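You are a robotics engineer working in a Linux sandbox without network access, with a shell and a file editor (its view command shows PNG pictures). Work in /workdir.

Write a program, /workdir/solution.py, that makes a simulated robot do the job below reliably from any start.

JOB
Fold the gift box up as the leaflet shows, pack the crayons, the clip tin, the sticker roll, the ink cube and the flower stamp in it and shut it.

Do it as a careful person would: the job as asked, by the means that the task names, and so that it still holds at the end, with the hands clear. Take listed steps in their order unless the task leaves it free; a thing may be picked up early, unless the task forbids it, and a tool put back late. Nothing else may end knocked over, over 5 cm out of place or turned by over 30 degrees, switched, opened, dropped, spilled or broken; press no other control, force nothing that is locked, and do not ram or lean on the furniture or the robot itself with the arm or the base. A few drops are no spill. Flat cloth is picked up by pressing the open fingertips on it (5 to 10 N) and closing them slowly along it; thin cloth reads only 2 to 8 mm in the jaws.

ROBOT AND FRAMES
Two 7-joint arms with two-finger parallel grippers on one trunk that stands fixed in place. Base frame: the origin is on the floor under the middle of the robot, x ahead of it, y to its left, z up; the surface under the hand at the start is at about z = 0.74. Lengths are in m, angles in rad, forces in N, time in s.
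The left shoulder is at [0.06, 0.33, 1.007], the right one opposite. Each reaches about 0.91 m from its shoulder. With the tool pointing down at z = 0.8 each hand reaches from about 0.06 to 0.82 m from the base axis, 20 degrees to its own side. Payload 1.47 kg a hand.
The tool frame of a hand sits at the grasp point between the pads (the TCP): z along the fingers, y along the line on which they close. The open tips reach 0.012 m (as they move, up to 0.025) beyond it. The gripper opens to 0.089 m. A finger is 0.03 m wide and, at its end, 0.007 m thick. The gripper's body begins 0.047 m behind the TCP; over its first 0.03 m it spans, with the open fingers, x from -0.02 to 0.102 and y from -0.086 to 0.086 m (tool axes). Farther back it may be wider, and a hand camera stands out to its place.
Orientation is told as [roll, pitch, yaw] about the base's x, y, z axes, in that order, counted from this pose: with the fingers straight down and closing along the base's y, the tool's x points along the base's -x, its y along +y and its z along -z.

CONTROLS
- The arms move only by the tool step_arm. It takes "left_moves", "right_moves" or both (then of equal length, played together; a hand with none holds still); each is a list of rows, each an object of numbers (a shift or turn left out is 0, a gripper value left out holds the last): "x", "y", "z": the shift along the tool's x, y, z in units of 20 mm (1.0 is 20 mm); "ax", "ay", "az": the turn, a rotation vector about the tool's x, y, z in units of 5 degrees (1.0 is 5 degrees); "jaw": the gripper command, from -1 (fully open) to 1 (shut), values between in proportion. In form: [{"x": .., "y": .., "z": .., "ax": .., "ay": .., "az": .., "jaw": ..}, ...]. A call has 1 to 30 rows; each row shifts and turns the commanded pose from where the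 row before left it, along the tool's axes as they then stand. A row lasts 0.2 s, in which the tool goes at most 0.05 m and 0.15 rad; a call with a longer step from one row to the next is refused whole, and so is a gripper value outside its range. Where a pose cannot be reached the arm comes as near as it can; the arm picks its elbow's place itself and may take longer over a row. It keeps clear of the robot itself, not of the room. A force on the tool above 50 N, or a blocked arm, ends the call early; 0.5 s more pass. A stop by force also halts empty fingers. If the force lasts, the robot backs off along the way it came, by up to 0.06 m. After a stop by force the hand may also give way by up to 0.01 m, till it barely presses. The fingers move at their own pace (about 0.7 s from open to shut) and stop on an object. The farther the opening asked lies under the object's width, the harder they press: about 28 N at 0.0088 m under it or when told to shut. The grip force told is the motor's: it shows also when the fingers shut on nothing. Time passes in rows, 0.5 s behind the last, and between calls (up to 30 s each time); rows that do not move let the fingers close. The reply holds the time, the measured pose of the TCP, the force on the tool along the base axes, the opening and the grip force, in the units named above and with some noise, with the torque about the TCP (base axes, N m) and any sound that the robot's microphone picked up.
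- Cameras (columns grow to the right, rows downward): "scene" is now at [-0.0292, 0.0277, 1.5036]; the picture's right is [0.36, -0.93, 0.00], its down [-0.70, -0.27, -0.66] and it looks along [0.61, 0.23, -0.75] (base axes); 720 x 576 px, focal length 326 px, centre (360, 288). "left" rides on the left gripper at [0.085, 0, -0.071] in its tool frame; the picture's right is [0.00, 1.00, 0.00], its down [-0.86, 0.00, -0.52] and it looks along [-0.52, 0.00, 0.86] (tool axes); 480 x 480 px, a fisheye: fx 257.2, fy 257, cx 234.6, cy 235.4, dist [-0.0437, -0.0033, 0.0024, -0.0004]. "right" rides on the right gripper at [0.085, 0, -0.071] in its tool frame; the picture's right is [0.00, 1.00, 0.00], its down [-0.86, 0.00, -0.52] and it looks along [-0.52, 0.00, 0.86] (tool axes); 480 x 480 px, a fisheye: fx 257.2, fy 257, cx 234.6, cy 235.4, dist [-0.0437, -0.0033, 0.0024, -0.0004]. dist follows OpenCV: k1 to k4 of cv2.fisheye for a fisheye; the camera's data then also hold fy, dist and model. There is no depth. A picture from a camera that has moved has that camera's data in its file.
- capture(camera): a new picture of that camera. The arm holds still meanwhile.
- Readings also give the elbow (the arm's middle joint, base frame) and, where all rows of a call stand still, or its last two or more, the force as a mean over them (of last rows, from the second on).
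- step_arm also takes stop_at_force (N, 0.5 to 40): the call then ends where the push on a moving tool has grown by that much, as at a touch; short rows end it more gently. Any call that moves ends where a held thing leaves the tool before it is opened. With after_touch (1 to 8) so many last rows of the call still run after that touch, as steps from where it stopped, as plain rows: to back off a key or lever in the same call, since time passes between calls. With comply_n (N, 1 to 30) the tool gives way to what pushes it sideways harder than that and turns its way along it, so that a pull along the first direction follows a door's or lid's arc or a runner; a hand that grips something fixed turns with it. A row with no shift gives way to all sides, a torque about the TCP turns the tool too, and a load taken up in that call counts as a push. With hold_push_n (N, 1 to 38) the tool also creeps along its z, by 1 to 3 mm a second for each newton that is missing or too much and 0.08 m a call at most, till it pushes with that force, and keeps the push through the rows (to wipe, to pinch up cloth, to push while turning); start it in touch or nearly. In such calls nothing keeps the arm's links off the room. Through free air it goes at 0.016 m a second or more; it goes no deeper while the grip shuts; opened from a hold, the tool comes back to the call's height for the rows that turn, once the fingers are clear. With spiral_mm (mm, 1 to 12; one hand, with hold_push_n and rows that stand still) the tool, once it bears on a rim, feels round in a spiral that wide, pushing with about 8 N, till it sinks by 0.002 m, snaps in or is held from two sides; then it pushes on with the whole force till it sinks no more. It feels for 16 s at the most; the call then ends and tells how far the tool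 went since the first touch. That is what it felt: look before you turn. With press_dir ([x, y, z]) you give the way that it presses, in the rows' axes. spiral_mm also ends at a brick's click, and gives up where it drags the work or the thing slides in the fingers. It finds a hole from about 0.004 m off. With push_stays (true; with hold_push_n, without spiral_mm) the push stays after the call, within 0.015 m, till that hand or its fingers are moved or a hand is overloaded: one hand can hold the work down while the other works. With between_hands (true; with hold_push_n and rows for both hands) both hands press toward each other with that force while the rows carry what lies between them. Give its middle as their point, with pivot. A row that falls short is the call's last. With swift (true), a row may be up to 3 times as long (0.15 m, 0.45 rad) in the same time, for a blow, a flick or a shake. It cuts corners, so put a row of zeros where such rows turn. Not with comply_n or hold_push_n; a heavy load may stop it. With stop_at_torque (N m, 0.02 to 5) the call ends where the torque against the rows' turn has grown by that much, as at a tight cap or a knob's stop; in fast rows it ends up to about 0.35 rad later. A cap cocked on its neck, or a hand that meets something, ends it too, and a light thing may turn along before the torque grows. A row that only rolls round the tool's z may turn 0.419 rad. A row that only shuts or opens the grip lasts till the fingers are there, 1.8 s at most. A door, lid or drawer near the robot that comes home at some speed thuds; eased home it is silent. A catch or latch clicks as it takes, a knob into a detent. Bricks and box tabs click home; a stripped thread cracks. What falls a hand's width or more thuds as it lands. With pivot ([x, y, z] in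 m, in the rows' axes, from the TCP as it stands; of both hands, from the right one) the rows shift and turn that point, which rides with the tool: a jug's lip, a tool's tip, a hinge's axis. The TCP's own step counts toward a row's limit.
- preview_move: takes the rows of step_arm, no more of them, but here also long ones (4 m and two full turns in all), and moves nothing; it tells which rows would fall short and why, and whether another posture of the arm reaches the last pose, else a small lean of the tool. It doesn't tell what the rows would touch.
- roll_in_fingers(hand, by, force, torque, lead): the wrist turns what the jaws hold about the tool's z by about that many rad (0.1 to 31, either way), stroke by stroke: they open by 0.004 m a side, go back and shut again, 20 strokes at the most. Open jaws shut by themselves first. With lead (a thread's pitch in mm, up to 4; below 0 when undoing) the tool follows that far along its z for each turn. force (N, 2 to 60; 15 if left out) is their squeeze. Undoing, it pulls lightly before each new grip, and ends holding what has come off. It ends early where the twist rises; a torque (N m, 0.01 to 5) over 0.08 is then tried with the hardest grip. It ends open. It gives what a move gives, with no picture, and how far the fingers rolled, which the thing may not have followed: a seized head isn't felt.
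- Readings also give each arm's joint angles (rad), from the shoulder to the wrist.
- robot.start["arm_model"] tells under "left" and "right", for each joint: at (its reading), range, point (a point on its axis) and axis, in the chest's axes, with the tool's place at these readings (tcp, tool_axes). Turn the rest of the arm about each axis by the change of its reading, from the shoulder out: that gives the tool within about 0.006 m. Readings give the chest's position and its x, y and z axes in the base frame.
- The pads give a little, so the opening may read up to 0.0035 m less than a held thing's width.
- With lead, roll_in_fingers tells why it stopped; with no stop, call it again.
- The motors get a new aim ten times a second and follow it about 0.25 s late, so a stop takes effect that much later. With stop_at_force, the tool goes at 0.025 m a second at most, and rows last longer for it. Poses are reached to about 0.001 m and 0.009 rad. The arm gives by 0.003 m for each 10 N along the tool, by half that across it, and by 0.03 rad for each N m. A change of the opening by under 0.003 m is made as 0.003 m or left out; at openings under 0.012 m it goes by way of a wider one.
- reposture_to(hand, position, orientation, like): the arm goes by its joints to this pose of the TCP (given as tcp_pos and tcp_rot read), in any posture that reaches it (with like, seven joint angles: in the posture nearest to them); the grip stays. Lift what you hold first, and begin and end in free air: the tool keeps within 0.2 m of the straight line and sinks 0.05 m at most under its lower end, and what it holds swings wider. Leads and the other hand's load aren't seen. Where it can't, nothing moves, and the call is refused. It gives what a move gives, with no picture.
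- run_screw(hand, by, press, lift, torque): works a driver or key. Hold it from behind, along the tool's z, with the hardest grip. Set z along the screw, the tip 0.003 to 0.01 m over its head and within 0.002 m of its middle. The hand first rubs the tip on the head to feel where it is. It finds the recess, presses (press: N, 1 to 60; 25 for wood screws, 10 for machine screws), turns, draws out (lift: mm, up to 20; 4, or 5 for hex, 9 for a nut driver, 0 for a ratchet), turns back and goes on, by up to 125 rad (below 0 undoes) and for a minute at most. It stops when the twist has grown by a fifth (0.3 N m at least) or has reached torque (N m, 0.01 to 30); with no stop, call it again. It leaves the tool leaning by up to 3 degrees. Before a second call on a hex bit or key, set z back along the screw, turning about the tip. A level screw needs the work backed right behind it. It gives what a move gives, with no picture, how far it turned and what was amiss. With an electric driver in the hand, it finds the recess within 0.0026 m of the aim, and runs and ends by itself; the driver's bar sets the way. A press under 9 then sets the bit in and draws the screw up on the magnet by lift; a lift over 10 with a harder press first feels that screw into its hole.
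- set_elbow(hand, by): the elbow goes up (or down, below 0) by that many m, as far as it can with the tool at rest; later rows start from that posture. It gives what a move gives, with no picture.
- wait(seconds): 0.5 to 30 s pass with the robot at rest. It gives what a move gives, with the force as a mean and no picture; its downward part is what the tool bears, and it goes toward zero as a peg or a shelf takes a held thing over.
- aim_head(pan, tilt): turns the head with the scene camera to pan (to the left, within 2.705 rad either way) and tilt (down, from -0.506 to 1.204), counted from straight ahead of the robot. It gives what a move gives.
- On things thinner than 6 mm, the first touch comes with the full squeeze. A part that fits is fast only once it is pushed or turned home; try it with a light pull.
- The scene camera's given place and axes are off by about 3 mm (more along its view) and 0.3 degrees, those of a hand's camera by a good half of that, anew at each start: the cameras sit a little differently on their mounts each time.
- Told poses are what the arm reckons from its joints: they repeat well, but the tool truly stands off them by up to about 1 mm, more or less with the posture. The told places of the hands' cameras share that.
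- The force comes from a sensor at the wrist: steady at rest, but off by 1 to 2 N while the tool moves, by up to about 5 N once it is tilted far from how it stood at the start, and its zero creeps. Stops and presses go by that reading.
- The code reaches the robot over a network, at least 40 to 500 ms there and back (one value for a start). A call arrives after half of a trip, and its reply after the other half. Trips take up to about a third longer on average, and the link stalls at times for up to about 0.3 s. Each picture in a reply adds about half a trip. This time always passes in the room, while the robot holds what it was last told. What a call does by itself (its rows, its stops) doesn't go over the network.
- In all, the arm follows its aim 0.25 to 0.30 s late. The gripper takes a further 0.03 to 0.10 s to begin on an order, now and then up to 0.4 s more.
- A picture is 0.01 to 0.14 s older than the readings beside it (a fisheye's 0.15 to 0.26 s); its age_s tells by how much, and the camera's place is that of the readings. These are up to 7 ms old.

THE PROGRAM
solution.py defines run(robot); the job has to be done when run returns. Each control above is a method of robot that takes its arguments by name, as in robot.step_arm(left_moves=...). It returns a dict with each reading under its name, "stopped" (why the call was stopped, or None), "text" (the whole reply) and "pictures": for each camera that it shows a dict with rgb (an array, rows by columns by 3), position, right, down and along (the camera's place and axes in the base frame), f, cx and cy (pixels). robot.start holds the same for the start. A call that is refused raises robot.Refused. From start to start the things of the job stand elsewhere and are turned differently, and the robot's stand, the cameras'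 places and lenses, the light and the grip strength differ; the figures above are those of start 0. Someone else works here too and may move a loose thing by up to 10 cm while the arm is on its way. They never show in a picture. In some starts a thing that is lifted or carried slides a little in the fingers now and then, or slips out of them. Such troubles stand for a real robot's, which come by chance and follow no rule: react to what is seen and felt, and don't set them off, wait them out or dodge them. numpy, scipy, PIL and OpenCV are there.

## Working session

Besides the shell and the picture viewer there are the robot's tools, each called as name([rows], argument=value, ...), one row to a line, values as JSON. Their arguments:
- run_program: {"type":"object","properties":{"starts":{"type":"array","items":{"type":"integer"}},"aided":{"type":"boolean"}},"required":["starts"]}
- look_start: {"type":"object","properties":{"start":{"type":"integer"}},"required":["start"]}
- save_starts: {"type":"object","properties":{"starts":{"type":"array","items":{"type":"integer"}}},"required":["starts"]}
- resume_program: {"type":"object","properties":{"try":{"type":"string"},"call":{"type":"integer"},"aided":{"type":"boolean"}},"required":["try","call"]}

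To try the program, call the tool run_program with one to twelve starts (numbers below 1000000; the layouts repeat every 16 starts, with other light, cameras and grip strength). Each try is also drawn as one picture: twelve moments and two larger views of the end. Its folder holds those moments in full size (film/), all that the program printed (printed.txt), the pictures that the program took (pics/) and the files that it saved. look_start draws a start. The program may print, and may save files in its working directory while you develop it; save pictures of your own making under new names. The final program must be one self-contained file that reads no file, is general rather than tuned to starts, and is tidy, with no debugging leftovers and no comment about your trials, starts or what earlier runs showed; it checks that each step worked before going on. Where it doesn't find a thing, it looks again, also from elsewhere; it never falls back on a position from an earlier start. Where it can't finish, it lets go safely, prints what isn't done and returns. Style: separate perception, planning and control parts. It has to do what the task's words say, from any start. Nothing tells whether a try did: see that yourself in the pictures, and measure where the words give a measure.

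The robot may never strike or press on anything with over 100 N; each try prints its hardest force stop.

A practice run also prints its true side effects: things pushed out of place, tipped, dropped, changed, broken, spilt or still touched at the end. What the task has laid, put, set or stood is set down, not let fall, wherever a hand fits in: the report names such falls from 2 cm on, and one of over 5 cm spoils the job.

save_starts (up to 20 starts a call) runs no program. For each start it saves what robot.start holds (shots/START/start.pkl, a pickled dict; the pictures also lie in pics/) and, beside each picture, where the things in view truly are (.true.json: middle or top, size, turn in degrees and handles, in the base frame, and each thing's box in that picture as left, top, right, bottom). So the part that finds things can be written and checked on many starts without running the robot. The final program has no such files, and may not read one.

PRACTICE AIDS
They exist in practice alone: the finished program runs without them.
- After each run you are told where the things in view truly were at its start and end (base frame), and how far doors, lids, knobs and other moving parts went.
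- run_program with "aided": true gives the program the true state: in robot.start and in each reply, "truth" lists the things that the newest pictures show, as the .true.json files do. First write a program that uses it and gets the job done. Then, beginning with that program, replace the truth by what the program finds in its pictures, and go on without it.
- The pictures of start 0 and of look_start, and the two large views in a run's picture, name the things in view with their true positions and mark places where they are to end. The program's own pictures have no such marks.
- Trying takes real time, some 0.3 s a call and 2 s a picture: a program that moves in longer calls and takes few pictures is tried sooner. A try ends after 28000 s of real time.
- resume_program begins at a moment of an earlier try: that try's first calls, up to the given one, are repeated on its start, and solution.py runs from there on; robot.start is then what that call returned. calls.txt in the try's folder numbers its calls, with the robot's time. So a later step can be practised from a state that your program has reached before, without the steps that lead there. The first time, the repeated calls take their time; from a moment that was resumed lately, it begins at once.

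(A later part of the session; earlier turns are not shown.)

```bash
cd /workdir; ls; cat core.py; cat mk.sh pr.sh
```

```text
core.py
e1.py
e10.py
e11.py
e12.py
e13.py
e2.py
e3.py
e4.py
e5.py
e6.py
e7.py
e8.py
e9.py
kin.py
last.sh
lib0.py
mk.sh
pics
pr.sh
runs
shots
solution.py
start0
steps.py
tmp
tools_sheet.py
import re, numpy as np, cv2, pickle, json, time
from scipy.spatial.transform import Rotation as Rot
np.set_printoptions(precision=1,suppress=True,linewidth=200)
import builtins
_log=open('log.txt','w')
def print(*a): builtins.print(*a,file=_log,flush=True)
SHORT={'left side':'SL','right side':'SR','front wall':'F','wall top':'T','inner wall':'I','back wall':'B','lid':'Lid','left front ear':'eLF','right front ear':'eRF','left back ear':'eLB','right back ear':'eRB','left lid wing':'wL','right lid wing':'wR'}
R0=np.diag([-1.,1.,-1.])
def rpy2R(r): return Rot.from_euler('xyz',r).as_matrix()@R0
def R2rpy(R): return Rot.from_matrix(R@R0.T).as_euler('xyz')
def Rx(d): return Rot.from_euler('x',d,degrees=True).as_matrix()
def Ry(d): return Rot.from_euler('y',d,degrees=True).as_matrix()
def Rz(d): return Rot.from_euler('z',d,degrees=True).as_matrix()
def jaw_for(w): return float(np.clip(1-2*w/89.,-1,1))
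def tip_len(w):
    """mm from TCP to finger tips at opening w mm"""
    q=np.linspace(0,0.85,50); y=35+35.465*np.cos(q)-42.039*np.sin(q); z=35.465*np.sin(q)+42.039*np.cos(q)
    return 12+float(np.interp(w,(2*(y-26))[::-1],z[::-1]))-42.039
def split(R,h):
    z=R[:,2]; ax=np.cross([0,0,-1.],z); sn=np.linalg.norm(ax); rv=ax*np.arctan2(sn,-z[2])/max(sn,1e-12)
    Q=Rot.from_rotvec(-rv).as_matrix()@R@R0.T; lo=np.radians(-35 if h=='left' else -315)
    return np.r_[rv[:2],(np.arctan2(Q[1,0],Q[0,0])-lo)%(2*np.pi)+lo]
def join(q): return Rot.from_rotvec([q[0],q[1],0]).as_matrix()@Rot.from_rotvec([0,0,q[2]]).as_matrix()@R0
class Rig:
    """poses in box frame, mm; a pose is (tip point, R, opening mm)"""
    def __init__(s,robot):
        s.robot=robot; s.r=robot.start; s.T={}; s.cmd={}; s.w={}
        s.O=np.array([0,0,0.74]); s.B=np.eye(3); s.note(s.r); s.n=0; s.times=[]; s.strict=True
        for h in ('left','right'): s.sync(h); s.w[h]=s.r[h+'_opening']*1000
    def note(s,r):
        if 'left_tcp_pos' in r: s.r=r
        tr=r.get('truth')
        if tr:
            if isinstance(tr,dict): tr=tr.get('things',tr)
            s.last_truth={t['name']:t for t in tr}
            s.T.update(s.last_truth)
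        return r
    def call(s,name,**k):
        s.n+=1; t=time.time(); t0=s.r['time_s']
        r=s.note(getattr(s.robot,name)(**k)); s.times.append((name,time.time()-t,r.get('time_s',t0)-t0))
        return r
    def sync(s,h): s.cmd[h]=(np.array(s.r[h+'_tcp_pos']),rpy2R(s.r[h+'_tcp_rot']))
    def frame(s,c=None,yaw=None):
        if c is None: b=s.T['gift box']; c=b['centre']; yaw=b['yaw']+90
        s.O=np.array([c[0],c[1],0.74]); s.B=Rz(yaw)
    def world(s,p,R,w):
        Rw=s.B@R; return s.O+s.B@np.array(p,float)/1000-Rw[:,2]*tip_len(w)/1000,Rw
    def tip(s,h,cmd=False):
        p,R=s.cmd[h] if cmd else (np.array(s.r[h+'_tcp_pos']),rpy2R(s.r[h+'_tcp_rot']))
        return s.B.T@(p+R[:,2]*tip_len(s.w[h])/1000-s.O)*1000
    def R(s,h): return s.B.T@s.cmd[h][1]
    def F(s,h): return s.B.T@np.array(s.r[h+'_ft_force'])
    def rows(s,paths,step,turn):
        N=max(len(v) for v in paths.values()); out={h:[] for h in paths}; cur={h:(s.cmd[h][0],s.cmd[h][1],s.w[h]) for h in paths}
        for i in range(N):
            tg={}; n=1
            for h,v in paths.items():
                wp=v[min(i,len(v)-1)]; p0,Ra,w0=cur[h]
                R=wp[1] if len(wp)>1 and wp[1] is not None else s.B.T@Ra; w=wp[2] if len(wp)>2 else w0
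                p,R=s.world(wp[0],R,w); a,b=split(Ra,h),split(R,h)
                tg[h]=(p,R,w,a,b); d=b-a
                n=max(n,int(np.ceil(max(np.linalg.norm(p-p0)/(step/1000),(np.linalg.norm(d)+0.3*min(abs(d[2]),np.linalg.norm(d[:2])))/turn)-1e-6)))
            for h in paths:
                p0,Ra,w0=cur[h]; p,R,w,qa,qb=tg[h]
                a=p0+Ra[:,2]*tip_len(w0)/1000; b=p+R[:,2]*tip_len(w)/1000
                for k in range(1,n+1):
                    f=k/n; Rn=join(qa+(qb-qa)*f); wk=w0+(w-w0)*f if k<n else w
                    out[h].append((None,a+(b-a)*f-Rn[:,2]*tip_len(wk)/1000,Rn,wk))
                cur[h]=(p,R,w)
        return out
    def go(s,left=None,right=None,step=40,turn=0.13,still=0,ease=False,**k):
        paths={h:(v if isinstance(v,list) else [v]) for h,v in (('left',left),('right',right)) if v is not None}
        if ease:
            N=max(len(v) for v in paths.values())
            for h,v in paths.items():
                v=v+[v[-1]]*(N-len(v)); a=np.array(v[-2][0],float) if N>1 else s.tip(h,1); b=np.array(v[-1][0],float); d=np.linalg.norm(b-a)
                paths[h]=v[:-1]+[(b+(a-b)*min(f,k/max(d,1e-6)),)+tuple(v[-1][1:]) for k,f in ((25,.6),(11,.35),(4,.15),(1.5,.05))]+[v[-1]]
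        out=s.rows(paths,step,turn)
        todo={h:[o[1:] for o in v]+[v[-1][1:]]*still for h,v in out.items()}
        while len(next(iter(todo.values()))):
            moves={}
            for h,v in todo.items():
                (pc,Rc),wc=s.cmd[h],s.w[h]; moves[h]=[]
                for p,R,w in v[:30]:
                    row=dict(zip(('x','y','z','ax','ay','az'),map(float,np.r_[Rc.T@(p-pc)/0.02,np.degrees(Rot.from_matrix(Rc.T@R).as_rotvec())/5].round(6))))
                    if w!=wc: row['jaw']=jaw_for(w)
                    moves[h].append(row); pc,Rc,wc=p,R,w
            r=s.call('step_arm',**{h+'_moves':v for h,v in moves.items()},**k); done=len(moves[h])
            before=dict(s.cmd)
            if r['stopped']:
                print('   stopped',s.n,r['stopped']); m=re.search(r'row (\d+)',r['stopped']); done=int(m.group(1)) if m else done
            for h,v in todo.items():
                o=v[done-1]; s.cmd[h]=o[:2]; s.w[h]=o[2]
                err=np.linalg.norm(np.array(r[h+'_tcp_pos'])-o[0])
                if 'reach' in r['text'] or 'short' in r['text']: print('   !!',s.n,h,'off by',round(err*1000,1),[l for l in r['text'].split('\n') if 'reach' in l or 'short' in l])
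                if 'hold_push_n' in k or 'short' in r['text']: s.sync(h)
            if 'out of reach' in r['text'] and s.strict: print(r['left_joint angles'],r['right_joint angles']); raise RuntimeError('reach')
            if r['stopped']:
                for h in before: s.sync(h)
                if 'left the tool' not in r['stopped']: break
                todo={h:v[done-1:] for h,v in todo.items()}; n=len(next(iter(todo.values())))
                for h in before:
                    if h not in todo and 'hold_push_n' not in k: todo[h]=[before[h]+(s.w[h],)]*n
                for h in todo: s.w[h]=-1
            else: todo={h:v[done:] for h,v in todo.items()}
        for l in r['text'].split('\n'):
            if 'sound' in l or 'heard' in l or 'click' in l: print('   SOUND',l)
        return r
    def show(s,tag='',hands=('left','right')):
        f=lambda v:','.join('%.1f'%x for x in v)
        print('#%d'%s.n,tag,*['|%s %s F %s o%.0f'%(h[0],f(s.tip(h)),f(s.F(h)),s.r[h+'_opening']*1000) for h in hands],s.angs())
    def angs(s):
        T=s.last_truth; b=s.T['gift box']; c=s.B.T@(np.array(b['centre'])-s.O)*1000
        A=sorted((SHORT.get(n[9:],n[9:]),t['now']) for n,t in T.items() if 'now' in t and abs(t['now'])>1.5)
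        return '| '+' '.join('%s=%.0f'%a for a in A)+' box %.0f,%.0f,%.0f y%.0f t%.0f'%(*c,b['yaw']+90,b['tilt'])
    def angles(s,tag=''): print('#%d'%s.n,tag,s.angs())
    def cap(s,c='scene',tag=''):
        r=s.call('capture',camera=c)
        if 'truth' in r: s.angles(tag)
        return r['pictures'][c]
def ori(yaw=0,roll=0,pitch=0):
    """yaw about the tool first, then lean: roll>0 points the fingers to +v, pitch>0 to -u"""
    return Ry(pitch)@Rx(roll)@Rz(yaw)@R0
def unit(a): return np.array([np.cos(np.radians(a)),np.sin(np.radians(a)),0.])
Z=np.array([0,0,1.])
PIV={'left side':(0,91.6),'right side':(0,-91.6),'front wall':(-71.6,0),'back wall':(71.6,0)}
def refit(g):
    T=g.last_truth; b=T['gift box']; A=[(0,0)]; Bq=[b['centre'][:2]]; ang=[np.radians(b['yaw']+90)]
    for n,p in PIV.items():
        t=T.get('gift box '+n)
        if t: A.append(p); Bq.append(t['pivot'][:2])
    A=np.array(A)/1000; Bq=np.array(Bq); a=A-A.mean(0); q=Bq-Bq.mean(0)
    y=ang[0]
    if len(A)>2:
        y2=np.arctan2((a[:,0]*q[:,1]-a[:,1]*q[:,0]).sum(),(a*q).sum()); y=np.clip(y2,y-0.0087,y+0.0087)
    c=Bq.mean(0)-Rz(np.degrees(y))[:2,:2]@A.mean(0)
    g.frame(c,np.degrees(y))
def ang(g,n): return g.T['gift box '+n]['now']
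def hold(g,h,p,R,force=20,w=0,zc=2.8):
    low=abs((R@[15.6,0,0])[2])+abs((R@[0,4.6+w/2,0])[2])
    g.go(**{h:((p[0],p[1],zc+low+0.3),R,w)},ease=True)
    g.go(**{h:(g.tip(h,1),)},still=5,hold_push_n=force,push_stays=True); refit(g)
def padpose(p,R,W,toward):
    """pose that puts the tip edge of the pad that faces `toward` at p"""
    y=R[:,1]*(1 if R[:,1]@toward<0 else -1)
    return (np.array(p,float)-y*W/2,R,W)
def lift_path(H,out,L,R,W,press,ths,z0=-0.5):
    P=[]
    for th in ths:
        t=np.radians(th); P.append(padpose(H+out*((L-press)*np.cos(t)+1.4*np.sin(t))+Z*(z0+(L-press+3)*np.sin(t)),R,W,-out))
    return P
class Arm:
    def __init__(s,m,chest):
        s.q0=np.array(m['at']); s.lim=np.array(m['range']); s.P=np.array(m['point'])+chest; s.A=np.array(m['axis']); s.A/=np.linalg.norm(s.A,axis=1)[:,None]
        s.tcp=np.array(m['tcp'])+chest; s.R=np.array(m['tool_axes']).T
    def fk(s,q):
        R=np.eye(3); t=np.zeros(3); P=[];A=[]
        for i in range(7):
            p=R@s.P[i]+t; a=R@s.A[i]; P.append(p);A.append(a)
            Q=Rot.from_rotvec(a*(q[i]-s.q0[i])).as_matrix(); R=Q@R; t=Q@(t-p)+p
        return R@s.tcp+t,R@s.R,np.array(P),np.array(A)
def give(g,h):
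    """compliance at the finger tips, mm per N, box frame"""
    if not hasattr(g,'arms'):
        st=g.robot.start if 'arm_model' in g.robot.start else pickle.load(open('/workdir/shots/13/start.pkl','rb'))
        g.arms={k:Arm(st['arm_model'][k],np.array(st['chest position'])) for k in ('left','right')}
    p,R,P,A=g.arms[h].fk(np.array(g.r[h+'_joint angles'])); p=p+R[:,2]*0.0245
    J=np.cross(A,p-P).T
    C=J@np.diag([.5,.9,1.9,1.,2.2,1.4,1.])@J.T+R@np.diag([.18,.18,.25])@R.T
    return g.B.T@C@g.B
def lowest(R,w=0): return abs((R@[15.6,0,0])[2])+abs((R@[0,4.6+w/2,0])[2])
def press(g,h,p,R,force=20,w=0,zc=2.8):
    p=np.array([p[0],p[1],zc+lowest(R,w)])
    g.go(**{h:(p+Z*1.0,R,w)},ease=True); C=give(g,h)
    g.go(**{h:[(p,),(p-C@(Z*force),)]},step=3,still=1); refit(g)
def unpress(g,h,up=60):
    p=g.tip(h); g.go(**{h:[(p,),(p+Z*up,)]})
def turn_to(g,yaw0,yaw1,p0,p1,roll=0,pitch=0,w=0):
    n=int(abs(yaw1-yaw0)//60)+1
    return [(np.array(p0)+(np.array(p1)-np.array(p0))*k/n,ori(yaw0+(yaw1-yaw0)*k/n,roll*k/n,pitch*k/n),w) for k in range(1,n+1)]
def slide(g,c,yaw,h='left',N=8):
    """slide the blank to centre c (m) and frame yaw"""
    y0=np.degrees(np.arctan2(g.B[1,0],g.B[0,0])); d=g.B.T@(np.r_[c,0.74]-g.O)*1000; dy=yaw-y0
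    g.go(**{h:[((0,0,80),ori(),85),((0,0,3.0),)]},ease=True); p=g.tip(h,1)
    n=int(max(np.linalg.norm(d)/8,abs(dy)/2))+1
    g.go(**{h:(p,)},still=4,hold_push_n=N,push_stays=True); g.show('pressed',[h]); p=g.tip(h,1)
    g.go(**{h:[(p+d*k/n,ori(dy*k/n)) for k in range(1,n+1)]},hold_push_n=N); g.show('slid',[h])
    g.go(**{h:(g.tip(h)+Z*40,)})
    refit(g); print('slid to',np.round(g.O*1000),g.T['gift box']['yaw']+90,'wanted',c,yaw)
def polar(H,out,th,r,n=0):
    t=np.radians(th); return H+(out*np.cos(t)+Z*np.sin(t))*r+(Z*np.cos(t)-out*np.sin(t))*n
V=np.array([0,1.,0]); U=np.array([1.,0,0])
#!/bin/bash
cat core.py steps.py $1 > solution.py
#!/bin/bash
n=$(ls runs | tail -1 | cut -c1-3); for d in runs/${n}_start${1:-*}; do echo "== $d"; sed "${S:-}" $d/log.txt | cut -c1-${W:-250}; grep -A30 Traceback $d/printed.txt | grep -v "^ *[~^]*$" | tail -7 | cut -c1-160; done
```

```bash
cd /workdir; cat steps.py; cat e13.py
```

```text
def crease_right(g):
    H=-V*91.6+Z*1.4; R=ori(90); off=V*15
    g.go(left=((0,155,70),R,0),right=((0,-116,70),ori(0,25),0))
    press(g,'right',(0,-116),ori(0,25),20)
    g.go(left=(V*138+off+Z*0.2,),ease=True,still=1); C=give(g,'left')
    at=lambda th,P:(polar(H,V,th,226.1,-1.2)+off-C@polar(0,V,th,P),)
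    g.go(left=[at(0,0),at(0,8)],step=3,still=1); g.show('pushed')
    g.go(left=[at(th,8) for th in (2,4.5,7.5,11,15)],step=20); g.show('lift')
    g.go(left=[at(th,7) for th in np.arange(20,71,5)],step=25); g.show('top')
    g.go(left=[at(th,6) for th in np.arange(63,24,-6)]+[at(22,0),at(22,-10)],step=30); g.show('let go')
def pinch_left(g,goal):
    H=-V*91.6+Z*1.4; R=ori(0,-40); pp=lambda th,r,W:padpose(polar(H,V,th,r,-1.4),R,W,-V)
    g.go(left=[(polar(H,V,20,275),ori(70,-5),20),pp(12,255,89),pp(12,225,89),pp(12,202,89)],turn=0.145); g.show('under')
    g.go(left=[pp(th,202,89) for th in np.arange(19,51,6)]+[pp(50,202,45),pp(50,202,15)],step=25); g.show('scooped')
    g.go(left=((polar(H,V,50,202)),R,0),still=2); g.show('pinched')
    p=g.tip('right'); g.go(right=[(p,),(p+[0,0,12],),(p+[0,-25,70],)],step=15); g.show('free')
    y0=np.degrees(np.arctan2(g.B[1,0],g.B[0,0])); d=g.B.T@(np.r_[goal[:2],0.74]-g.O)*1000; dy=goal[2]-y0; P=[]
    for f in np.linspace(0,1,13)[1:]:
        c=polar(H,V,50*(1-f)+0.3,183.2); a=50+45*f; Q=Rz(dy*f)
        P.append((Q@polar(c,V,a,18.8)+d*f,Q@ori(0,a-90),0))
    g.go(left=P); refit(g); g.show('folded')
    g.go(left=[(g.tip('left',1)+V*5,ori(0,-10),0),(g.tip('left',1)+V*8+Z*5,ori(0,-20),45),((0,125,75),ori(0,-20),45)],step=15); refit(g); g.show('released')
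def fold_side(g,sg,a0):
    h,o=('left','right')[::sg]; out=V*sg; H=out*91.6+Z*1.4; R=ori(0,-30*sg); Ro=ori(0,15*sg)
    g.go(**{h:(out*160+Z*80,R,0),o:(-out*40+Z*80,Ro,0)})
    press(g,o,-out*40,Ro,20)
    def at(th,r=38):
        if th<60:
            e=polar(H,out,th,42.9,-1.4); return e+out*4-Z*min(e[2]-3,11)
        return polar(H,out,th,min(r,33+max(0,th-100)/6),-1.4)+out*4-Z*2.3
    g.go(**{h:[(out*150+Z*45,),(at(a0-10)+out*8,)]},ease=True); C=give(g,h)
    P=[(at(th)-C@(out*(3 if th<60 else 0))+C@polar(0,out,th,0,2),) for th in np.arange(a0,136,7)]
    P+=[(at(th)+C@polar(0,out,th,0,f),) for th,f in ((140,6),(143,10),(146,14),(149,18),(152,20),(153,21))]
    g.go(**{h:P},still=6); g.show('over',[h])
    g.go(**{h:[(at(140),),(at(95)+Z*15,),(out*125+Z*70,)]}); g.show('rest',[h])
    return o
def ears(g,sg,top=145):
    h='left' if sg>0 else 'right'; out=V*sg; R=ori(0,-8*sg)
    for e in (-1,1):
        H=out*91.6+U*68.3*e
        def at(ph,z=22):
            t=np.radians(ph); d=U*e*np.cos(t)-out*np.sin(t); n=out*np.cos(t)+U*e*np.sin(t)
            hw=11 if n@out>0 else 16
            return (H+d*32+n*(1.4+15.3*abs(n[0])+hw*abs(n[1]))+Z*z,R,0)
        g.go(**{h:[at(-50,65),at(-50)]+[at(ph) for ph in list(np.arange(-35,top,15))+[top]]},still=1); g.show('ear over',[h])
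        g.go(**{h:[at(ph) for ph in (120,95,75)]+[at(70,65)]}); g.show('ear rest',[h])
HF=-U*71.6+Z*1.4; HB=U*71.6+Z*1.4
def pitched(p,R,a):
    c=U*71.6; return (Ry(a)@(np.array(p,float)-c)+c,Ry(a)@R)
def grip_wall(g,u=20,z=16,yaw=180,lean=8):
    p=g.tip('left',1); y0=np.degrees(np.arctan2(-g.R('left')[1,0],-g.R('left')[0,0])); R=ori(yaw,-lean)
    q=np.array([u,91.6+(z-1.4)*np.tan(np.radians(lean)),z])
    g.go(left=[((p[0],p[1],max(p[2],80)),)]+turn_to(g,y0,yaw,(p[0],p[1],max(p[2],80)),q-R[:,2]*55,roll=-lean,w=36),turn=0.145)
    g.go(left=[(q,)],ease=True)
    g.go(left=[(q,None,18),(q,None,0)],still=2); g.show('wall held',['left'])
    return q,R
def crease_top(g,L,beta=10,lean=35,top=118,v0=0):
    R=ori(-90,beta,-lean); a0=90-lean; off=V*v0; deep=48.2-2.5-15*np.sin(np.radians(beta))
    edge=lambda th:polar(HF,-U,th,91.4,-1.4)+off
    pp=lambda E,W,ov=25:padpose(E+R[:,2]*ov,R,W,U)
    E=pitched(edge(0),R,12)[0]-Z*5
    g.go(left=pitched(*L,12),right=[((-60,-100,130),ori(-45,beta/2,-lean/2),60),pp(E-U*22+Z*45,60)],turn=0.145); g.show('pitched')
    g.go(right=[pp(E-U*22,60),pp(E,60)],step=20,ease=True); g.show('under')
    g.go(left=[pitched(*L,a) for a in (9,6,3,0,0,0,0,0)],right=[pp(edge(th),60) for th in (29,30,32,35,42,49,a0)]+[pp(edge(a0),40,deep)],step=20); g.show('raised')
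    tip=lambda f,a:(polar(polar(HF,-U,f,43.2),-U,a,48.2)+off+ori(-90,beta,a-90)[:,2]*deep,ori(-90,beta,a-90),0)
    g.go(right=[pp(edge(a0),15,deep),tip(a0,a0)],still=2,step=25); g.show('pinched')
    g.go(right=[tip(a0*(1-k)+5*k,a0+(90-a0)*k) for k in np.linspace(0,1,7)[1:]],still=1); g.show('down')
    g.go(right=[tip(5+5*(a-90)/28,a) for a in np.linspace(90,top,5)[1:]],still=1); g.show('creased')
    g.go(right=[tip(f,a) for f,a in ((20,top-3),(35,top),(50,top),(60,top),(45,105),(35,95),(27,87))]); g.show('back')
    p,R,_=tip(27,87); g.go(right=[(p,R,20),(p,R,40),(p-R[:,2]*55,R,40)],step=25); g.show('free')
def crimp_ears(g,sg,a0=-65,gaps=(17,13),z=7):
    h='left' if sg>0 else 'right'; out=V*sg
    for e,gap in zip((-1,1),gaps):
        H=out*91.6+U*68.3*e
        def at(ph,W=None,z=z):
            t=np.radians(ph); d=U*e*np.cos(t)-out*np.sin(t); n=out*np.cos(t)+U*e*np.sin(t)
            W=np.interp(ph,[30,80],[0,44]) if W is None else W; R=ori(0,-sg*np.interp(ph,[20,70],[10,0]))
            c=H+d*np.interp(ph,[25,80,110,160],[46,33,33,38])+n*(1.4+15.3*abs(n[0]))+out*8*np.clip(3*n@out,0,1)+Z*(z+np.interp(ph,[20,70],[1.5,3]))
            return padpose(c,R,W,out)
        def shut(W): return padpose(H-U*e*22+out*1.4+Z*(z+4),ori(),W,-out)
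        g.go(**{h:[at(a0,z=65),at(a0)]},ease=True)
        g.go(**{h:[at(ph) for ph in np.arange(a0+10,16,10)]},step=25); g.show('ear 15',[h])
        g.go(**{h:[at(ph) for ph in np.arange(25,116,15)]+[at(128,36),shut(27),shut(gap)]},step=25,still=2); g.show('ear crimped',[h])
        g.go(**{h:[shut(27),at(125),at(105),at(85),at(75,44),at(75,44,z=70)]},step=25); g.show('ear rest',[h])
        if abs(ang(g,h+(' front' if e<0 else ' back')+' ear')-88)>15: raise RuntimeError('ear')
def wall_pose(lean,u=20,z=16,yaw=180): return (np.array([u,91.6+(z-1.4)*np.tan(np.radians(lean)),z]),ori(yaw,-lean))
def roll_front(g,lean=42,f0=14,v0=0,beta=8,shift=5):
    off=V*v0+U*shift
    def outer(f,ov,ln,W):
        R=ori(-90,beta,-ln); return padpose(polar(HF,-U,f,44.5,-1.4)+V*v0+U*shift*min(1,(f-f0)/30)+R[:,2]*ov,R,W,U)
    p=outer(f0,10,lean,70); q=(p[0]-U*12,)+p[1:]; g.go(right=[(q[0]-q[1][:,2]*70,)+p[1:],q,p],ease=True); g.show('behind')
    fs=list(np.arange(f0+6,86,7))+[86]
    g.go(right=[outer(f,np.interp(f,[f0,50,90],[10,12,7]),lean,np.interp(f,[60,86],[70,54])) for f in fs],left=[wall_pose(0) for f in fs],still=1); g.show('front up')
    def both(th,d=38,zo=37):
        q=polar(HF+Z*43.2,-U,90+th,d,-1.4); o=np.array([-73,0,min(zo,q[2])]); e=q-o
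        return padpose(q+off,ori(-90,beta,-np.degrees(np.arctan2(e[2],e[0]))),np.linalg.norm(e),-U)
    for ths in ((65,72,80,86),(93,),(100,),(110,120),(130,140),(150,160,168)):
        g.go(right=[both(t) for t in ths],step=15,still=1); g.show('roll')
        if np.linalg.norm(g.F('right'))>15: return
    R=ori(-90,beta)
    g.go(right=((-68.3+2,v0,9),R,0),still=3); g.show('squeezed')
    g.go(right=[((-68.3,v0,9),R,30),((-68.3,v0-10,80),R,30)],still=1); g.show('let go')
def sweep_front(g,L,beta=24,lean=28,v0=0,shift=6):
    off=V*v0; TH=HF+Z*43.2
    def back(E,ln,ov,W=0):
        R=ori(90,beta,-ln); y=R[:,1]*np.sign(R[0,1]); return (E+off+R[:,2]*ov-y*(W/2+7.5),R,W)
    edge=lambda f:polar(HF,-U,f,91.4,-1.4)
    E=pitched(edge(0),ori(),12)[0]-Z*5
    g.go(right=((-60,-110,130),ori(90),0),turn=0.145); g.go(left=pitched(*L,12),right=back(E-U*22+Z*45,lean,16)); g.show('pitched')
    g.go(right=[back(E-U*22,lean,16),back(E,lean,16)],step=20,ease=True)
    fs=(29,30,32,35,42,49,56,63,70,77,84,90)
    g.go(left=[pitched(*L,a) for a in (9,6,3,0)]+[(L[0]-Z*1.5,L[1])],right=[back(edge(f)+U*shift*min(1,f/60),np.interp(f,[45,84],[lean,0]),np.interp(f,[45,90],[16,9])) for f in fs],step=20,still=1); g.show('raised')
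    def over(th,W=0):
        p=back(polar(TH,-U,90+th,41,-1.4)+U*np.interp(th,[0,15,70],[shift,shift+4,3]),0,0,W); return (p[0]+Z*15*np.sin(np.radians(beta))*min(1,th/40),)+p[1:]
    g.go(right=[over(t) for t in (7,14,21,28)],step=15,still=1); g.show('over')
    g.go(right=[over(t) for t in (38,48,58,68)]+[over(72,20),over(76,40),over(84,40)],step=15,still=1); g.show('over')
    def both(th,d=33,dz=0):
        IH=polar(TH,-U,90+min(th-12,98),6.5); q=polar(IH,-U,90+th,d,-1.4); b=np.interp(th,[90,135],[beta,14])
        return padpose(q+off+U*1+Z*(dz+15*np.sin(np.radians(b))),ori(90,b),q[0]+73,-U)
    g.go(right=[both(t,d) for t,d in ((95,33),(105,34),(115,35),(125,37),(135,39),(145,41),(152,43))],step=15,still=1); g.show('roll')
    def sq(z,pitch,W):
        q=np.array([-73+W-(43-z)*np.tan(np.radians(max(pitch,0))),0,z+3.6]); return padpose(q+off+U*1,ori(90,14,pitch),W,-U)
    g.go(right=sq(6,8,31),step=5,turn=0.04); g.show('lean')
    g.go(right=[sq(*a) for a in ((7,8,26),(8,8,22),(9,5,19),(10,3,16),(11,1,13),(11,0,10),(11,-1,7),(9,1,7))],still=2); g.show('squeeze')
    p,R,_=sq(9,1,7)
    g.go(right=[(p,R,30),(p-R[:,2]*65,R,30)],left=[(L[0],L[1],30),(L[0]+Z*70,L[1],30)]); g.show('let go')
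def seat(g):
    g.go(right=((-66,0,65),ori(90,5),0),left=((-30,170,110),ori(225,-15),36))
    g.go(right=((-66,0,51),),still=1); C=give(g,'right')
    for f in (5,12,20):
        g.go(right=(np.array([-66,0,47.5])-C@(Z*f),),step=3,still=2); g.show('seat',['right'])
    g.go(right=[((-66,0,60),),((-20,-170,110),ori(0,15),89)])
def hold_front(g,sg,v=48,roll=22):
    h='left' if sg>0 else 'right'; R=ori(-90*sg,-roll*sg); q=np.array([-68.35,v*sg,19])
    g.go(**{h:[(q-R[:,2]*75,R,40)]},turn=0.145); g.go(**{h:[(q,)]},ease=True)
    g.go(**{h:[(q,None,22),(q,None,0)]},still=2); g.show('front held',[h])
    return q,R
def tipped(p,R,a):
    c=-U*73; return (Ry(-a)@(np.array(p,float)-c)+c,Ry(-a)@R)
def raise_lid(g,L,roll=40,r=125):
    def at(b,o,roll=roll,C=None):
        R=ori(-90,roll); C=polar(HB,U,b,r,-1.4)-V*122 if C is None else C
        x=R[:,0]*np.sign(R[1,0]); return padpose(C+R[:,2]*o/np.sin(np.radians(roll))-x*15,R,89,-U)
    C=tipped(polar(HB,U,0,r,-1.4)-V*122,ori(),12)[0]-Z*14
    g.go(left=tipped(*L,12),right=at(0,-15,C=C+Z*0),turn=0.145); g.cap('scene','tipped')
    g.go(right=at(0,9,C=C),step=15,still=1); g.show('under')
    bs=(24,25,27,31,37,44,51,58,65,72,79,85,90)
    g.go(left=[tipped(*L,a) for a in (9,6,3,0)]+[(L[0]-Z*1.5,L[1])],right=[at(b,np.interp(b,[24,60],[10,15])) for b in bs],step=20,still=1); g.show('raised')
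LH=HB+Z*42.9
def wing_pose(sg,ph,W=0,dn=0,tilt=20,d0=16,s0=96):
    out=V*sg; Q=Rz(ph*sg); return (LH+out*87.7+Z*s0+Q@(out*(d0+15)-U*dn),Q@ori(90*sg,-tilt*sg),W)
def backed(p,d,W=None): return (p[0]-p[1][:,2]*d,p[1],p[2] if W is None else W)
def twist_wing(g,sg,top=130,end=55):
    h='left' if sg>0 else 'right'; at=lambda ph:wing_pose(sg,ph)
    g.go(**{h:[at(p) for p in np.linspace(0,top,9)[1:]]},still=1); g.show('twist')
    g.go(**{h:[at(p) for p in np.linspace(top,end,6)[1:]]},still=1); g.show('back')
def tuck_pose(b,lean,W=0,v=-20,roll=10,sg=-1,d=12):
    H=polar(HB,U,b,175.4)+V*v; R=Ry(-lean)@ori(-90*sg,roll); return (polar(H,U,90+lean,d),R,W)
def crimp_pose(sg,ph,W=None,c=25,tilt=20,s0=94):
    out=V*sg; Q=Rz((ph/2-90)*sg); k=np.radians(90-ph/2)
    return (LH+out*87.7+Z*s0+Q@out*(14-c*np.cos(k)),Q@ori(90,-tilt*sg),2*(c*np.sin(k)+1.4*np.cos(k)) if W is None else W)
def crimp_wing(g,sg,gap=0):
    h='left' if sg>0 else 'right'; p=wing_pose(sg,70,26); q=crimp_pose(sg,60,76); by=lambda u,v,z:(q[0]+[u,v*sg,z],)+q[1:]
    g.go(**{h:[wing_pose(sg,70),p,backed(p,42),(backed(p,42)[0]+V*sg*45,)+p[1:],by(20,62,40),by(40,28,0)]},turn=0.145); g.go(**{h:[q]},step=20,still=1); g.show('around')
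    g.go(**{h:[crimp_pose(sg,ph) for ph in (65,80,95,110,125,140,152)]+[crimp_pose(sg,170,gap)]},step=15,still=3); g.show('crimped')
def uncrimp(g,sg):
    h='left' if sg>0 else 'right'; q=crimp_pose(sg,80,60)
    g.go(**{h:[crimp_pose(sg,ph) for ph in (140,110,85)]+[q,(q[0]+Z*36+V*sg*25,)+q[1:]]},step=20,still=1); g.show('uncrimped')
def bear(g,h,f=5):
    g.go(**{h:(g.tip(h,1)-give(g,h)@(Z*f),)},step=3)
def take_tuck(g,sg,via):
    h='left' if sg>0 else 'right'; tp=lambda W:tuck_pose(90,0,W,50*sg,-22*sg,sg)
    g.go(**{h:via+[backed(tp(50),50)]},turn=0.145); g.go(**{h:[tp(50),tp(14),tp(0)]},step=20,still=2); bear(g,h); g.show('tuck held')
    return tp(0)
def lid_flaps(g,L):
    wp=lambda W,d0=-15,dn=0:wing_pose(-1,0,W,dn,d0=d0)
    g.go(right=[wp(89,16,43),wp(40,-15,18.6),wp(14,-15,5),wp(0)],step=20,still=2); bear(g,'right'); g.show('lid held')
    T=take_tuck(g,1,[backed(L+(0,),0,36),backed(L+(0,),75,36),((-40,130,210),ori(270,-22),50)])
    g.go(right=[wp(0),wp(20),wp(20,16),wp(0,16)],step=20,still=2); g.show('wing')
    twist_wing(g,-1,125,70); crimp_wing(g,-1); uncrimp(g,-1); g.cap('right')
    take_tuck(g,-1,[((60,-115,225),ori(90,22),50)])
    g.go(left=[T,backed(T,0,30),backed(T,50,30),((50,135,250),ori(180,-20),40),backed(wing_pose(1,0,40),60)],turn=0.145)
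    g.go(left=[wing_pose(1,0,40),wing_pose(1,0,14),wing_pose(1,0)],step=20,still=2); g.show('left pinched')
    twist_wing(g,1,125,70); crimp_wing(g,1); uncrimp(g,1); g.go(left=((-20,240,250),ori(160,-15),26),turn=0.145); g.cap('left','left free')
    tp=lambda b,lean,W=0:tuck_pose(b,lean,W,-50,22)
    g.go(right=[tp(90-50*f,55*f) for f in np.linspace(0,1,11)[1:]],still=1); g.show('tuck folded')
    g.go(right=[tp(40+5*f,55-40*f) for f in np.linspace(0,1,5)[1:]]+[tp(45,15,30),backed(tp(45,15,30),60)],still=1); g.show('tuck free'); g.cap('right')
SPOTS={'crayons':(-24,40,90,38),'clip tin':(-28,-42,0,46),'sticker roll':(32,51,0,40),'ink cube':(32,-4,0,34),'flower stamp':(32,-55,0,32)}
def pack(g):
    y0=np.degrees(np.arctan2(g.B[1,0],g.B[0,0]))
    for n,(u,v,yaw,W) in SPOTS.items():
        t=g.T[n]; p=g.B.T@(np.array(t['centre'])-g.O)*1000; a=t['yaw']-y0
        if n=='crayons': a=(a-90+90)%180-90+90
        elif n in('clip tin','sticker roll'): a=0
        else: a=(a+45)%90-45
        if n=='crayons': a-=180; yaw-=180
        R=ori(a); p[2]=9.5
        g.go(right=[(p+Z*70,R,W+18)],turn=0.145); g.go(right=(p,),ease=True); g.go(right=[(p,R,W+2),(p,R,W-9)],still=2); g.show(n,['right'])
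        q=np.array([u,v,9.0]); g.go(right=[(p+Z*62,),(q+Z*62,ori(yaw))],still=2); g.show('carried',['right'])
        g.go(right=(q,),ease=True,still=1); g.show('down',['right']); g.go(right=[(q,None,W+6),(q,None,W+6),(q+Z*65,)])
def lid_point(b,l,s,n=0): return polar(polar(HB,U,b,42.9),U,b+l,s,n)
def push_shut(g,alpha=18):
    def guide(u,z,lean,W=50):
        R=Ry(-lean)@ori(0,6); return (np.array([u,0,z])-R[:,0]*np.sign(R[0,0])*15,R,W)
    def behind(a):
        R=ori(90,-8); return padpose(lid_point(a,0,132.5,-1.4)+U*8-Z*22,R,0,U)
    def on(l,s,lean,W):
        R=Ry(lean)@ori(90); n=polar(0,U,90+l,0,-1); y=R[:,1]*np.sign(R[0,1])
        return padpose(lid_point(90,l,s,-1.4)+n*max(0,7*y@n),R,W,U)
    def straddle(l,gap=0,s=45):
        d=np.array([73+gap,0,34])-lid_point(90,l,s,-1.4); return on(l,s,np.degrees(np.arctan2(-d[2],d[0])),np.linalg.norm(d))
    q=guide(-74,28,30); p=behind(35)
    g.go(right=[((-60,-90,200),),backed(q,70)],left=(p[0]+Z*140+U*25,)+p[1:],turn=0.145); g.go(right=[(q[0]-U*8,),q],left=(p[0]+U*25,),ease=True)
    g.go(left=[behind(a) for a in np.arange(35,91,5)],step=20); g.show('upright')
    P=[on(l,np.interp(l,[25,65],[108,45]),np.interp(l,[10,60],[5,33]),np.interp(l,[35,60],[0,66])) for l in range(5,66,5)]
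    g.go(left=P[:-2],right=q,step=20); g.show('down')
    zh=lambda a:44.3+132.5*np.sin(np.radians(a))
    g.go(left=P[-2:],right=guide(-100,40,25),step=20); g.show('down')
    g.go(left=[straddle(90-alpha,10),straddle(90-alpha)],right=[guide(-100,zh(alpha)-5,15),guide(-90,zh(alpha)-8,12)],step=20,still=1); g.show('straddled')
    g.go(right=[guide(-78,zh(alpha)-11,12),guide(-66,zh(alpha)-15,12),guide(-56,zh(alpha)-19,12)],step=8,still=1); g.show('tuck in')
    g.go(left=[straddle(77),straddle(81),straddle(83)],right=[guide(-59,55,12),guide(-61,54,12),guide(-64,54,12)],step=8,still=1); g.show('entered')
    g.go(right=[guide(-80,60,12),guide(-70,85,10),((-45,0,75),ori(0,6),50)]); g.show('above'); C=give(g,'right'); p=np.array([-45,0,48.5])
    g.go(left=backed(straddle(83,10),60)); g.show('left off')
    g.go(right=(p+Z*4,),step=6,still=1); g.show('press')
    for f in (0,6,12,20):
        g.go(right=(p-C@(Z*f),),step=4,still=2); g.show('press')
    g.go(right=[(p,),(p+Z*10,)],step=4,still=1); g.show('lifted'); g.go(right=(p+Z*120-V*100,),left=((60,200,250),)); g.cap('right'); g.call('wait',seconds=20); g.cap('right'); g.cap('scene')
def run(robot):
    g=Rig(robot); g.cap('scene'); g.frame(); refit(g); push_shut(g)
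```

resume_program(try="038_start13", call=119, aided=true)

```text
start 13: the program crashed; ended at 344 s after 2 calls; force stops 0; side effects: none; picture: runs/039_start13/film.png
truly, at the start (base frame, m): gift box middle [0.464, 0.218, 0.741], turned -97.0 degrees; crayons middle [0.618, -0.143, 0.753], turned -122.0 degrees; gift box inside top [0.466, 0.218, 0.743], turned -97.0 degrees; clip tin middle [0.506, -0.033, 0.753], turned -108.0 degrees; sticker roll middle [0.53, -0.148, 0.753], turned -118.0 degrees; ink cube middle [0.464, -0.113, 0.753], turned -124.0 degrees; flower stamp middle [0.572, -0.068, 0.754], turned -110.0 degrees; gift box front wall middle [0.372, 0.229, 0.741], turned to -0.0 degrees (shut 90.0, open 0.0); gift box left side middle [0.477, 0.331, 0.741], turned to 0.0 degrees (shut 90.0, open 0.0); gift box wall top middle [0.347, 0.232, 0.741], turned to -0.0 degrees (shut 90.0, open 0.0); gift box back wall middle [0.557, 0.208, 0.741], turned to -0.0 degrees (shut 90.0, open 0.0); gift box inner wall middle [0.323, 0.234, 0.741], turned to 0.0 degrees (shut 90.0, open 0.0); gift box left front ear middle [0.382, 0.341, 0.741], turned to -0.0 degrees (shut 90.0, open 0.0); gift box right side middle [0.451, 0.106, 0.741], turned to 0.0 degrees (shut 90.0, open 0.0); gift box left back ear middle [0.569, 0.32, 0.741], turned to 0.0 degrees (shut 90.0, open 0.0); gift box right front ear middle [0.357, 0.117, 0.741], turned to -0.0 degrees (shut 90.0, open 0.0)
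truly, at the end (base frame, m): gift box middle [0.432, 0.202, 0.741], turned -92.0 degrees; crayons middle [0.618, -0.143, 0.753], turned -122.0 degrees; gift box inside top [0.433, 0.202, 0.743], turned -92.0 degrees; clip tin middle [0.506, -0.033, 0.753], turned -108.0 degrees; sticker roll middle [0.53, -0.148, 0.753], turned -118.0 degrees; ink cube middle [0.464, -0.113, 0.753], turned -124.0 degrees; flower stamp middle [0.572, -0.068, 0.754], turned -110.0 degrees; gift box lid flap middle [0.629, 0.194, 0.879], turned to 55.5 degrees (shut 90.0, open 0.0); gift box lid middle [0.583, 0.196, 0.816], turned to 0.6 degrees (shut 90.0, open 0.0); gift box wall top middle [0.363, 0.205, 0.785], turned to 82.0 degrees (shut 90.0, open 0.0); gift box right side middle [0.428, 0.11, 0.763], turned to 88.7 degrees (shut 90.0, open 0.0); gift box left lid wing middle [0.578, 0.282, 0.83], turned to 92.8 degrees (shut 90.0, open 0.0); gift box right lid wing middle [0.57, 0.11, 0.83], turned to 92.5 degrees (shut 90.0, open 0.0); gift box inner wall middle [0.367, 0.205, 0.764], turned to 96.9 degrees (shut 90.0, open 0.0); gift box front wall middle [0.36, 0.205, 0.763], turned to 89.4 degrees (shut 90.0, open 0.0); gift box right back ear middle [0.498, 0.131, 0.763], turned to 86.5 degrees (shut 90.0, open 0.0)
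truly, parts that move: gift box front wall turns from 90 (shut) to 0 (open) degrees: -0 at the start, -0 to 90.4 on the way, 89.4 at the end; gift box left side turns from 90 (shut) to 0 (open) degrees: 0 at the start, 0 to 89.5 on the way, 89.4 at the end; gift box wall top turns from 90 (shut) to 0 (open) degrees: -0 at the start, -0 to 82 on the way, 82 at the end; gift box back wall turns from 90 (shut) to 0 (open) degrees: -0 at the start, -0 to 86.7 on the way, 42.7 at the end; gift box inner wall turns from 90 (shut) to 0 (open) degrees: 0 at the start, 0 to 98.6 on the way, 96.9 at the end; gift box left front ear turns from 90 (shut) to 0 (open) degrees: -0 at the start, -0 to 89.8 on the way, 89.5 at the end; gift box right side turns from 90 (shut) to 0 (open) degrees: 0 at the start, 0 to 88.8 on the way, 88.7 at the end; gift box left back ear turns from 90 (shut) to 0 (open) degrees: 0 at the start, 0 to 89.9 on the way, 89.3 at the end
Traceback (most recent call last):
  File "solution.py", line 421, in run
    g=Rig(robot); g.cap('scene'); g.frame(); refit(g); push_shut(g)
                                                       ~~~~~~~~~^^^
  File "solution.py", line 405, in push_shut
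    g.go(right=[((-60,-90,200),),backed(q,70)],left=(p[0]+Z*140+U*25,)+p[1:],turn=0.145); g.go(right=[(q[0]-U*8,),q],left=(p[0]+U*25,),ease=True)
    ~~~~^^^^^^^^^^^^^^^^^^^^^^^^^^^^^^^^^^^^^^^^^^^^^^^^^^^^^^^^^^^^^^^^^^^^^^^^^^^^^^^^
  File "solution.py", line 97, in go
    if 'out of reach' in r['text'] and s.strict: print(r['left_joint angles'],r['right_joint angles']); raise RuntimeError('reach')
                                                                                                        ^^^^^^^^^^^^^^^^^^^^^^^^^^^
RuntimeError: reach
```

```bash
cd /workdir; S='s/ e[LR][BF]=[0-9]*//g; s/ [FIT]=[0-9]*//g; s/ S[LR]=[0-9]*//g' W=500 ./pr.sh; cat kin.py | head -80
```

```text
== runs/039_start13
#1  | B=43 lid flap=56 wR=92 box 432,202,1 y-2 t0
   !! 2 left off by 0.9 ['right hand out of reach, approached as far as the arm can: row 11 (row 11: the arm would meet the other arm; short by 0.029 m and 0.105 rad)']
   !! 2 right off by 159.1 ['right hand out of reach, approached as far as the arm can: row 11 (row 11: the arm would meet the other arm; short by 0.029 m and 0.105 rad)']
[0.672, 0.724, -0.848, 1.18, 0.66, 1.47, -1.728] [0.396, 0.288, 0.648, 1.77, -0.195, 1.14, -1.991]
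  File "solution.py", line 421, in run
    g=Rig(robot); g.cap('scene'); g.frame(); refit(g); push_shut(g)
  File "solution.py", line 405, in push_shut
    g.go(right=[((-60,-90,200),),backed(q,70)],left=(p[0]+Z*140+U*25,)+p[1:],turn=0.145); g.go(right=[(q[0]-U*8,),q],left=(p[0]+U*25,),ease=True)
  File "solution.py", line 97, in go
    if 'out of reach' in r['text'] and s.strict: print(r['left_joint angles'],r['right_joint angles']); raise RuntimeError('reach')
RuntimeError: reach
import numpy as np, pickle
from scipy.spatial.transform import Rotation as Rot
class Arm:
    def __init__(s,m,chest):
        s.q0=np.array(m['at']); s.lim=np.array(m['range']); s.P=np.array(m['point'])+chest; s.A=np.array(m['axis']); s.A/=np.linalg.norm(s.A,axis=1)[:,None]
        s.tcp=np.array(m['tcp'])+chest; s.R=np.array(m['tool_axes']).T
    def fk(s,q):
        R=np.eye(3); t=np.zeros(3); P=[];A=[]
        for i in range(7):
            p=R@s.P[i]+t; a=R@s.A[i]; P.append(p);A.append(a)
            Q=Rot.from_rotvec(a*(q[i]-s.q0[i])).as_matrix(); R=Q@R; t=Q@(t-p)+p
        return R@s.tcp+t,R@s.R,np.array(P),np.array(A)
    def jac(s,q,at=None):
        p,R,P,A=s.fk(q); at=p if at is None else at
        return np.vstack([np.cross(A,at-P).T,A.T])
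```

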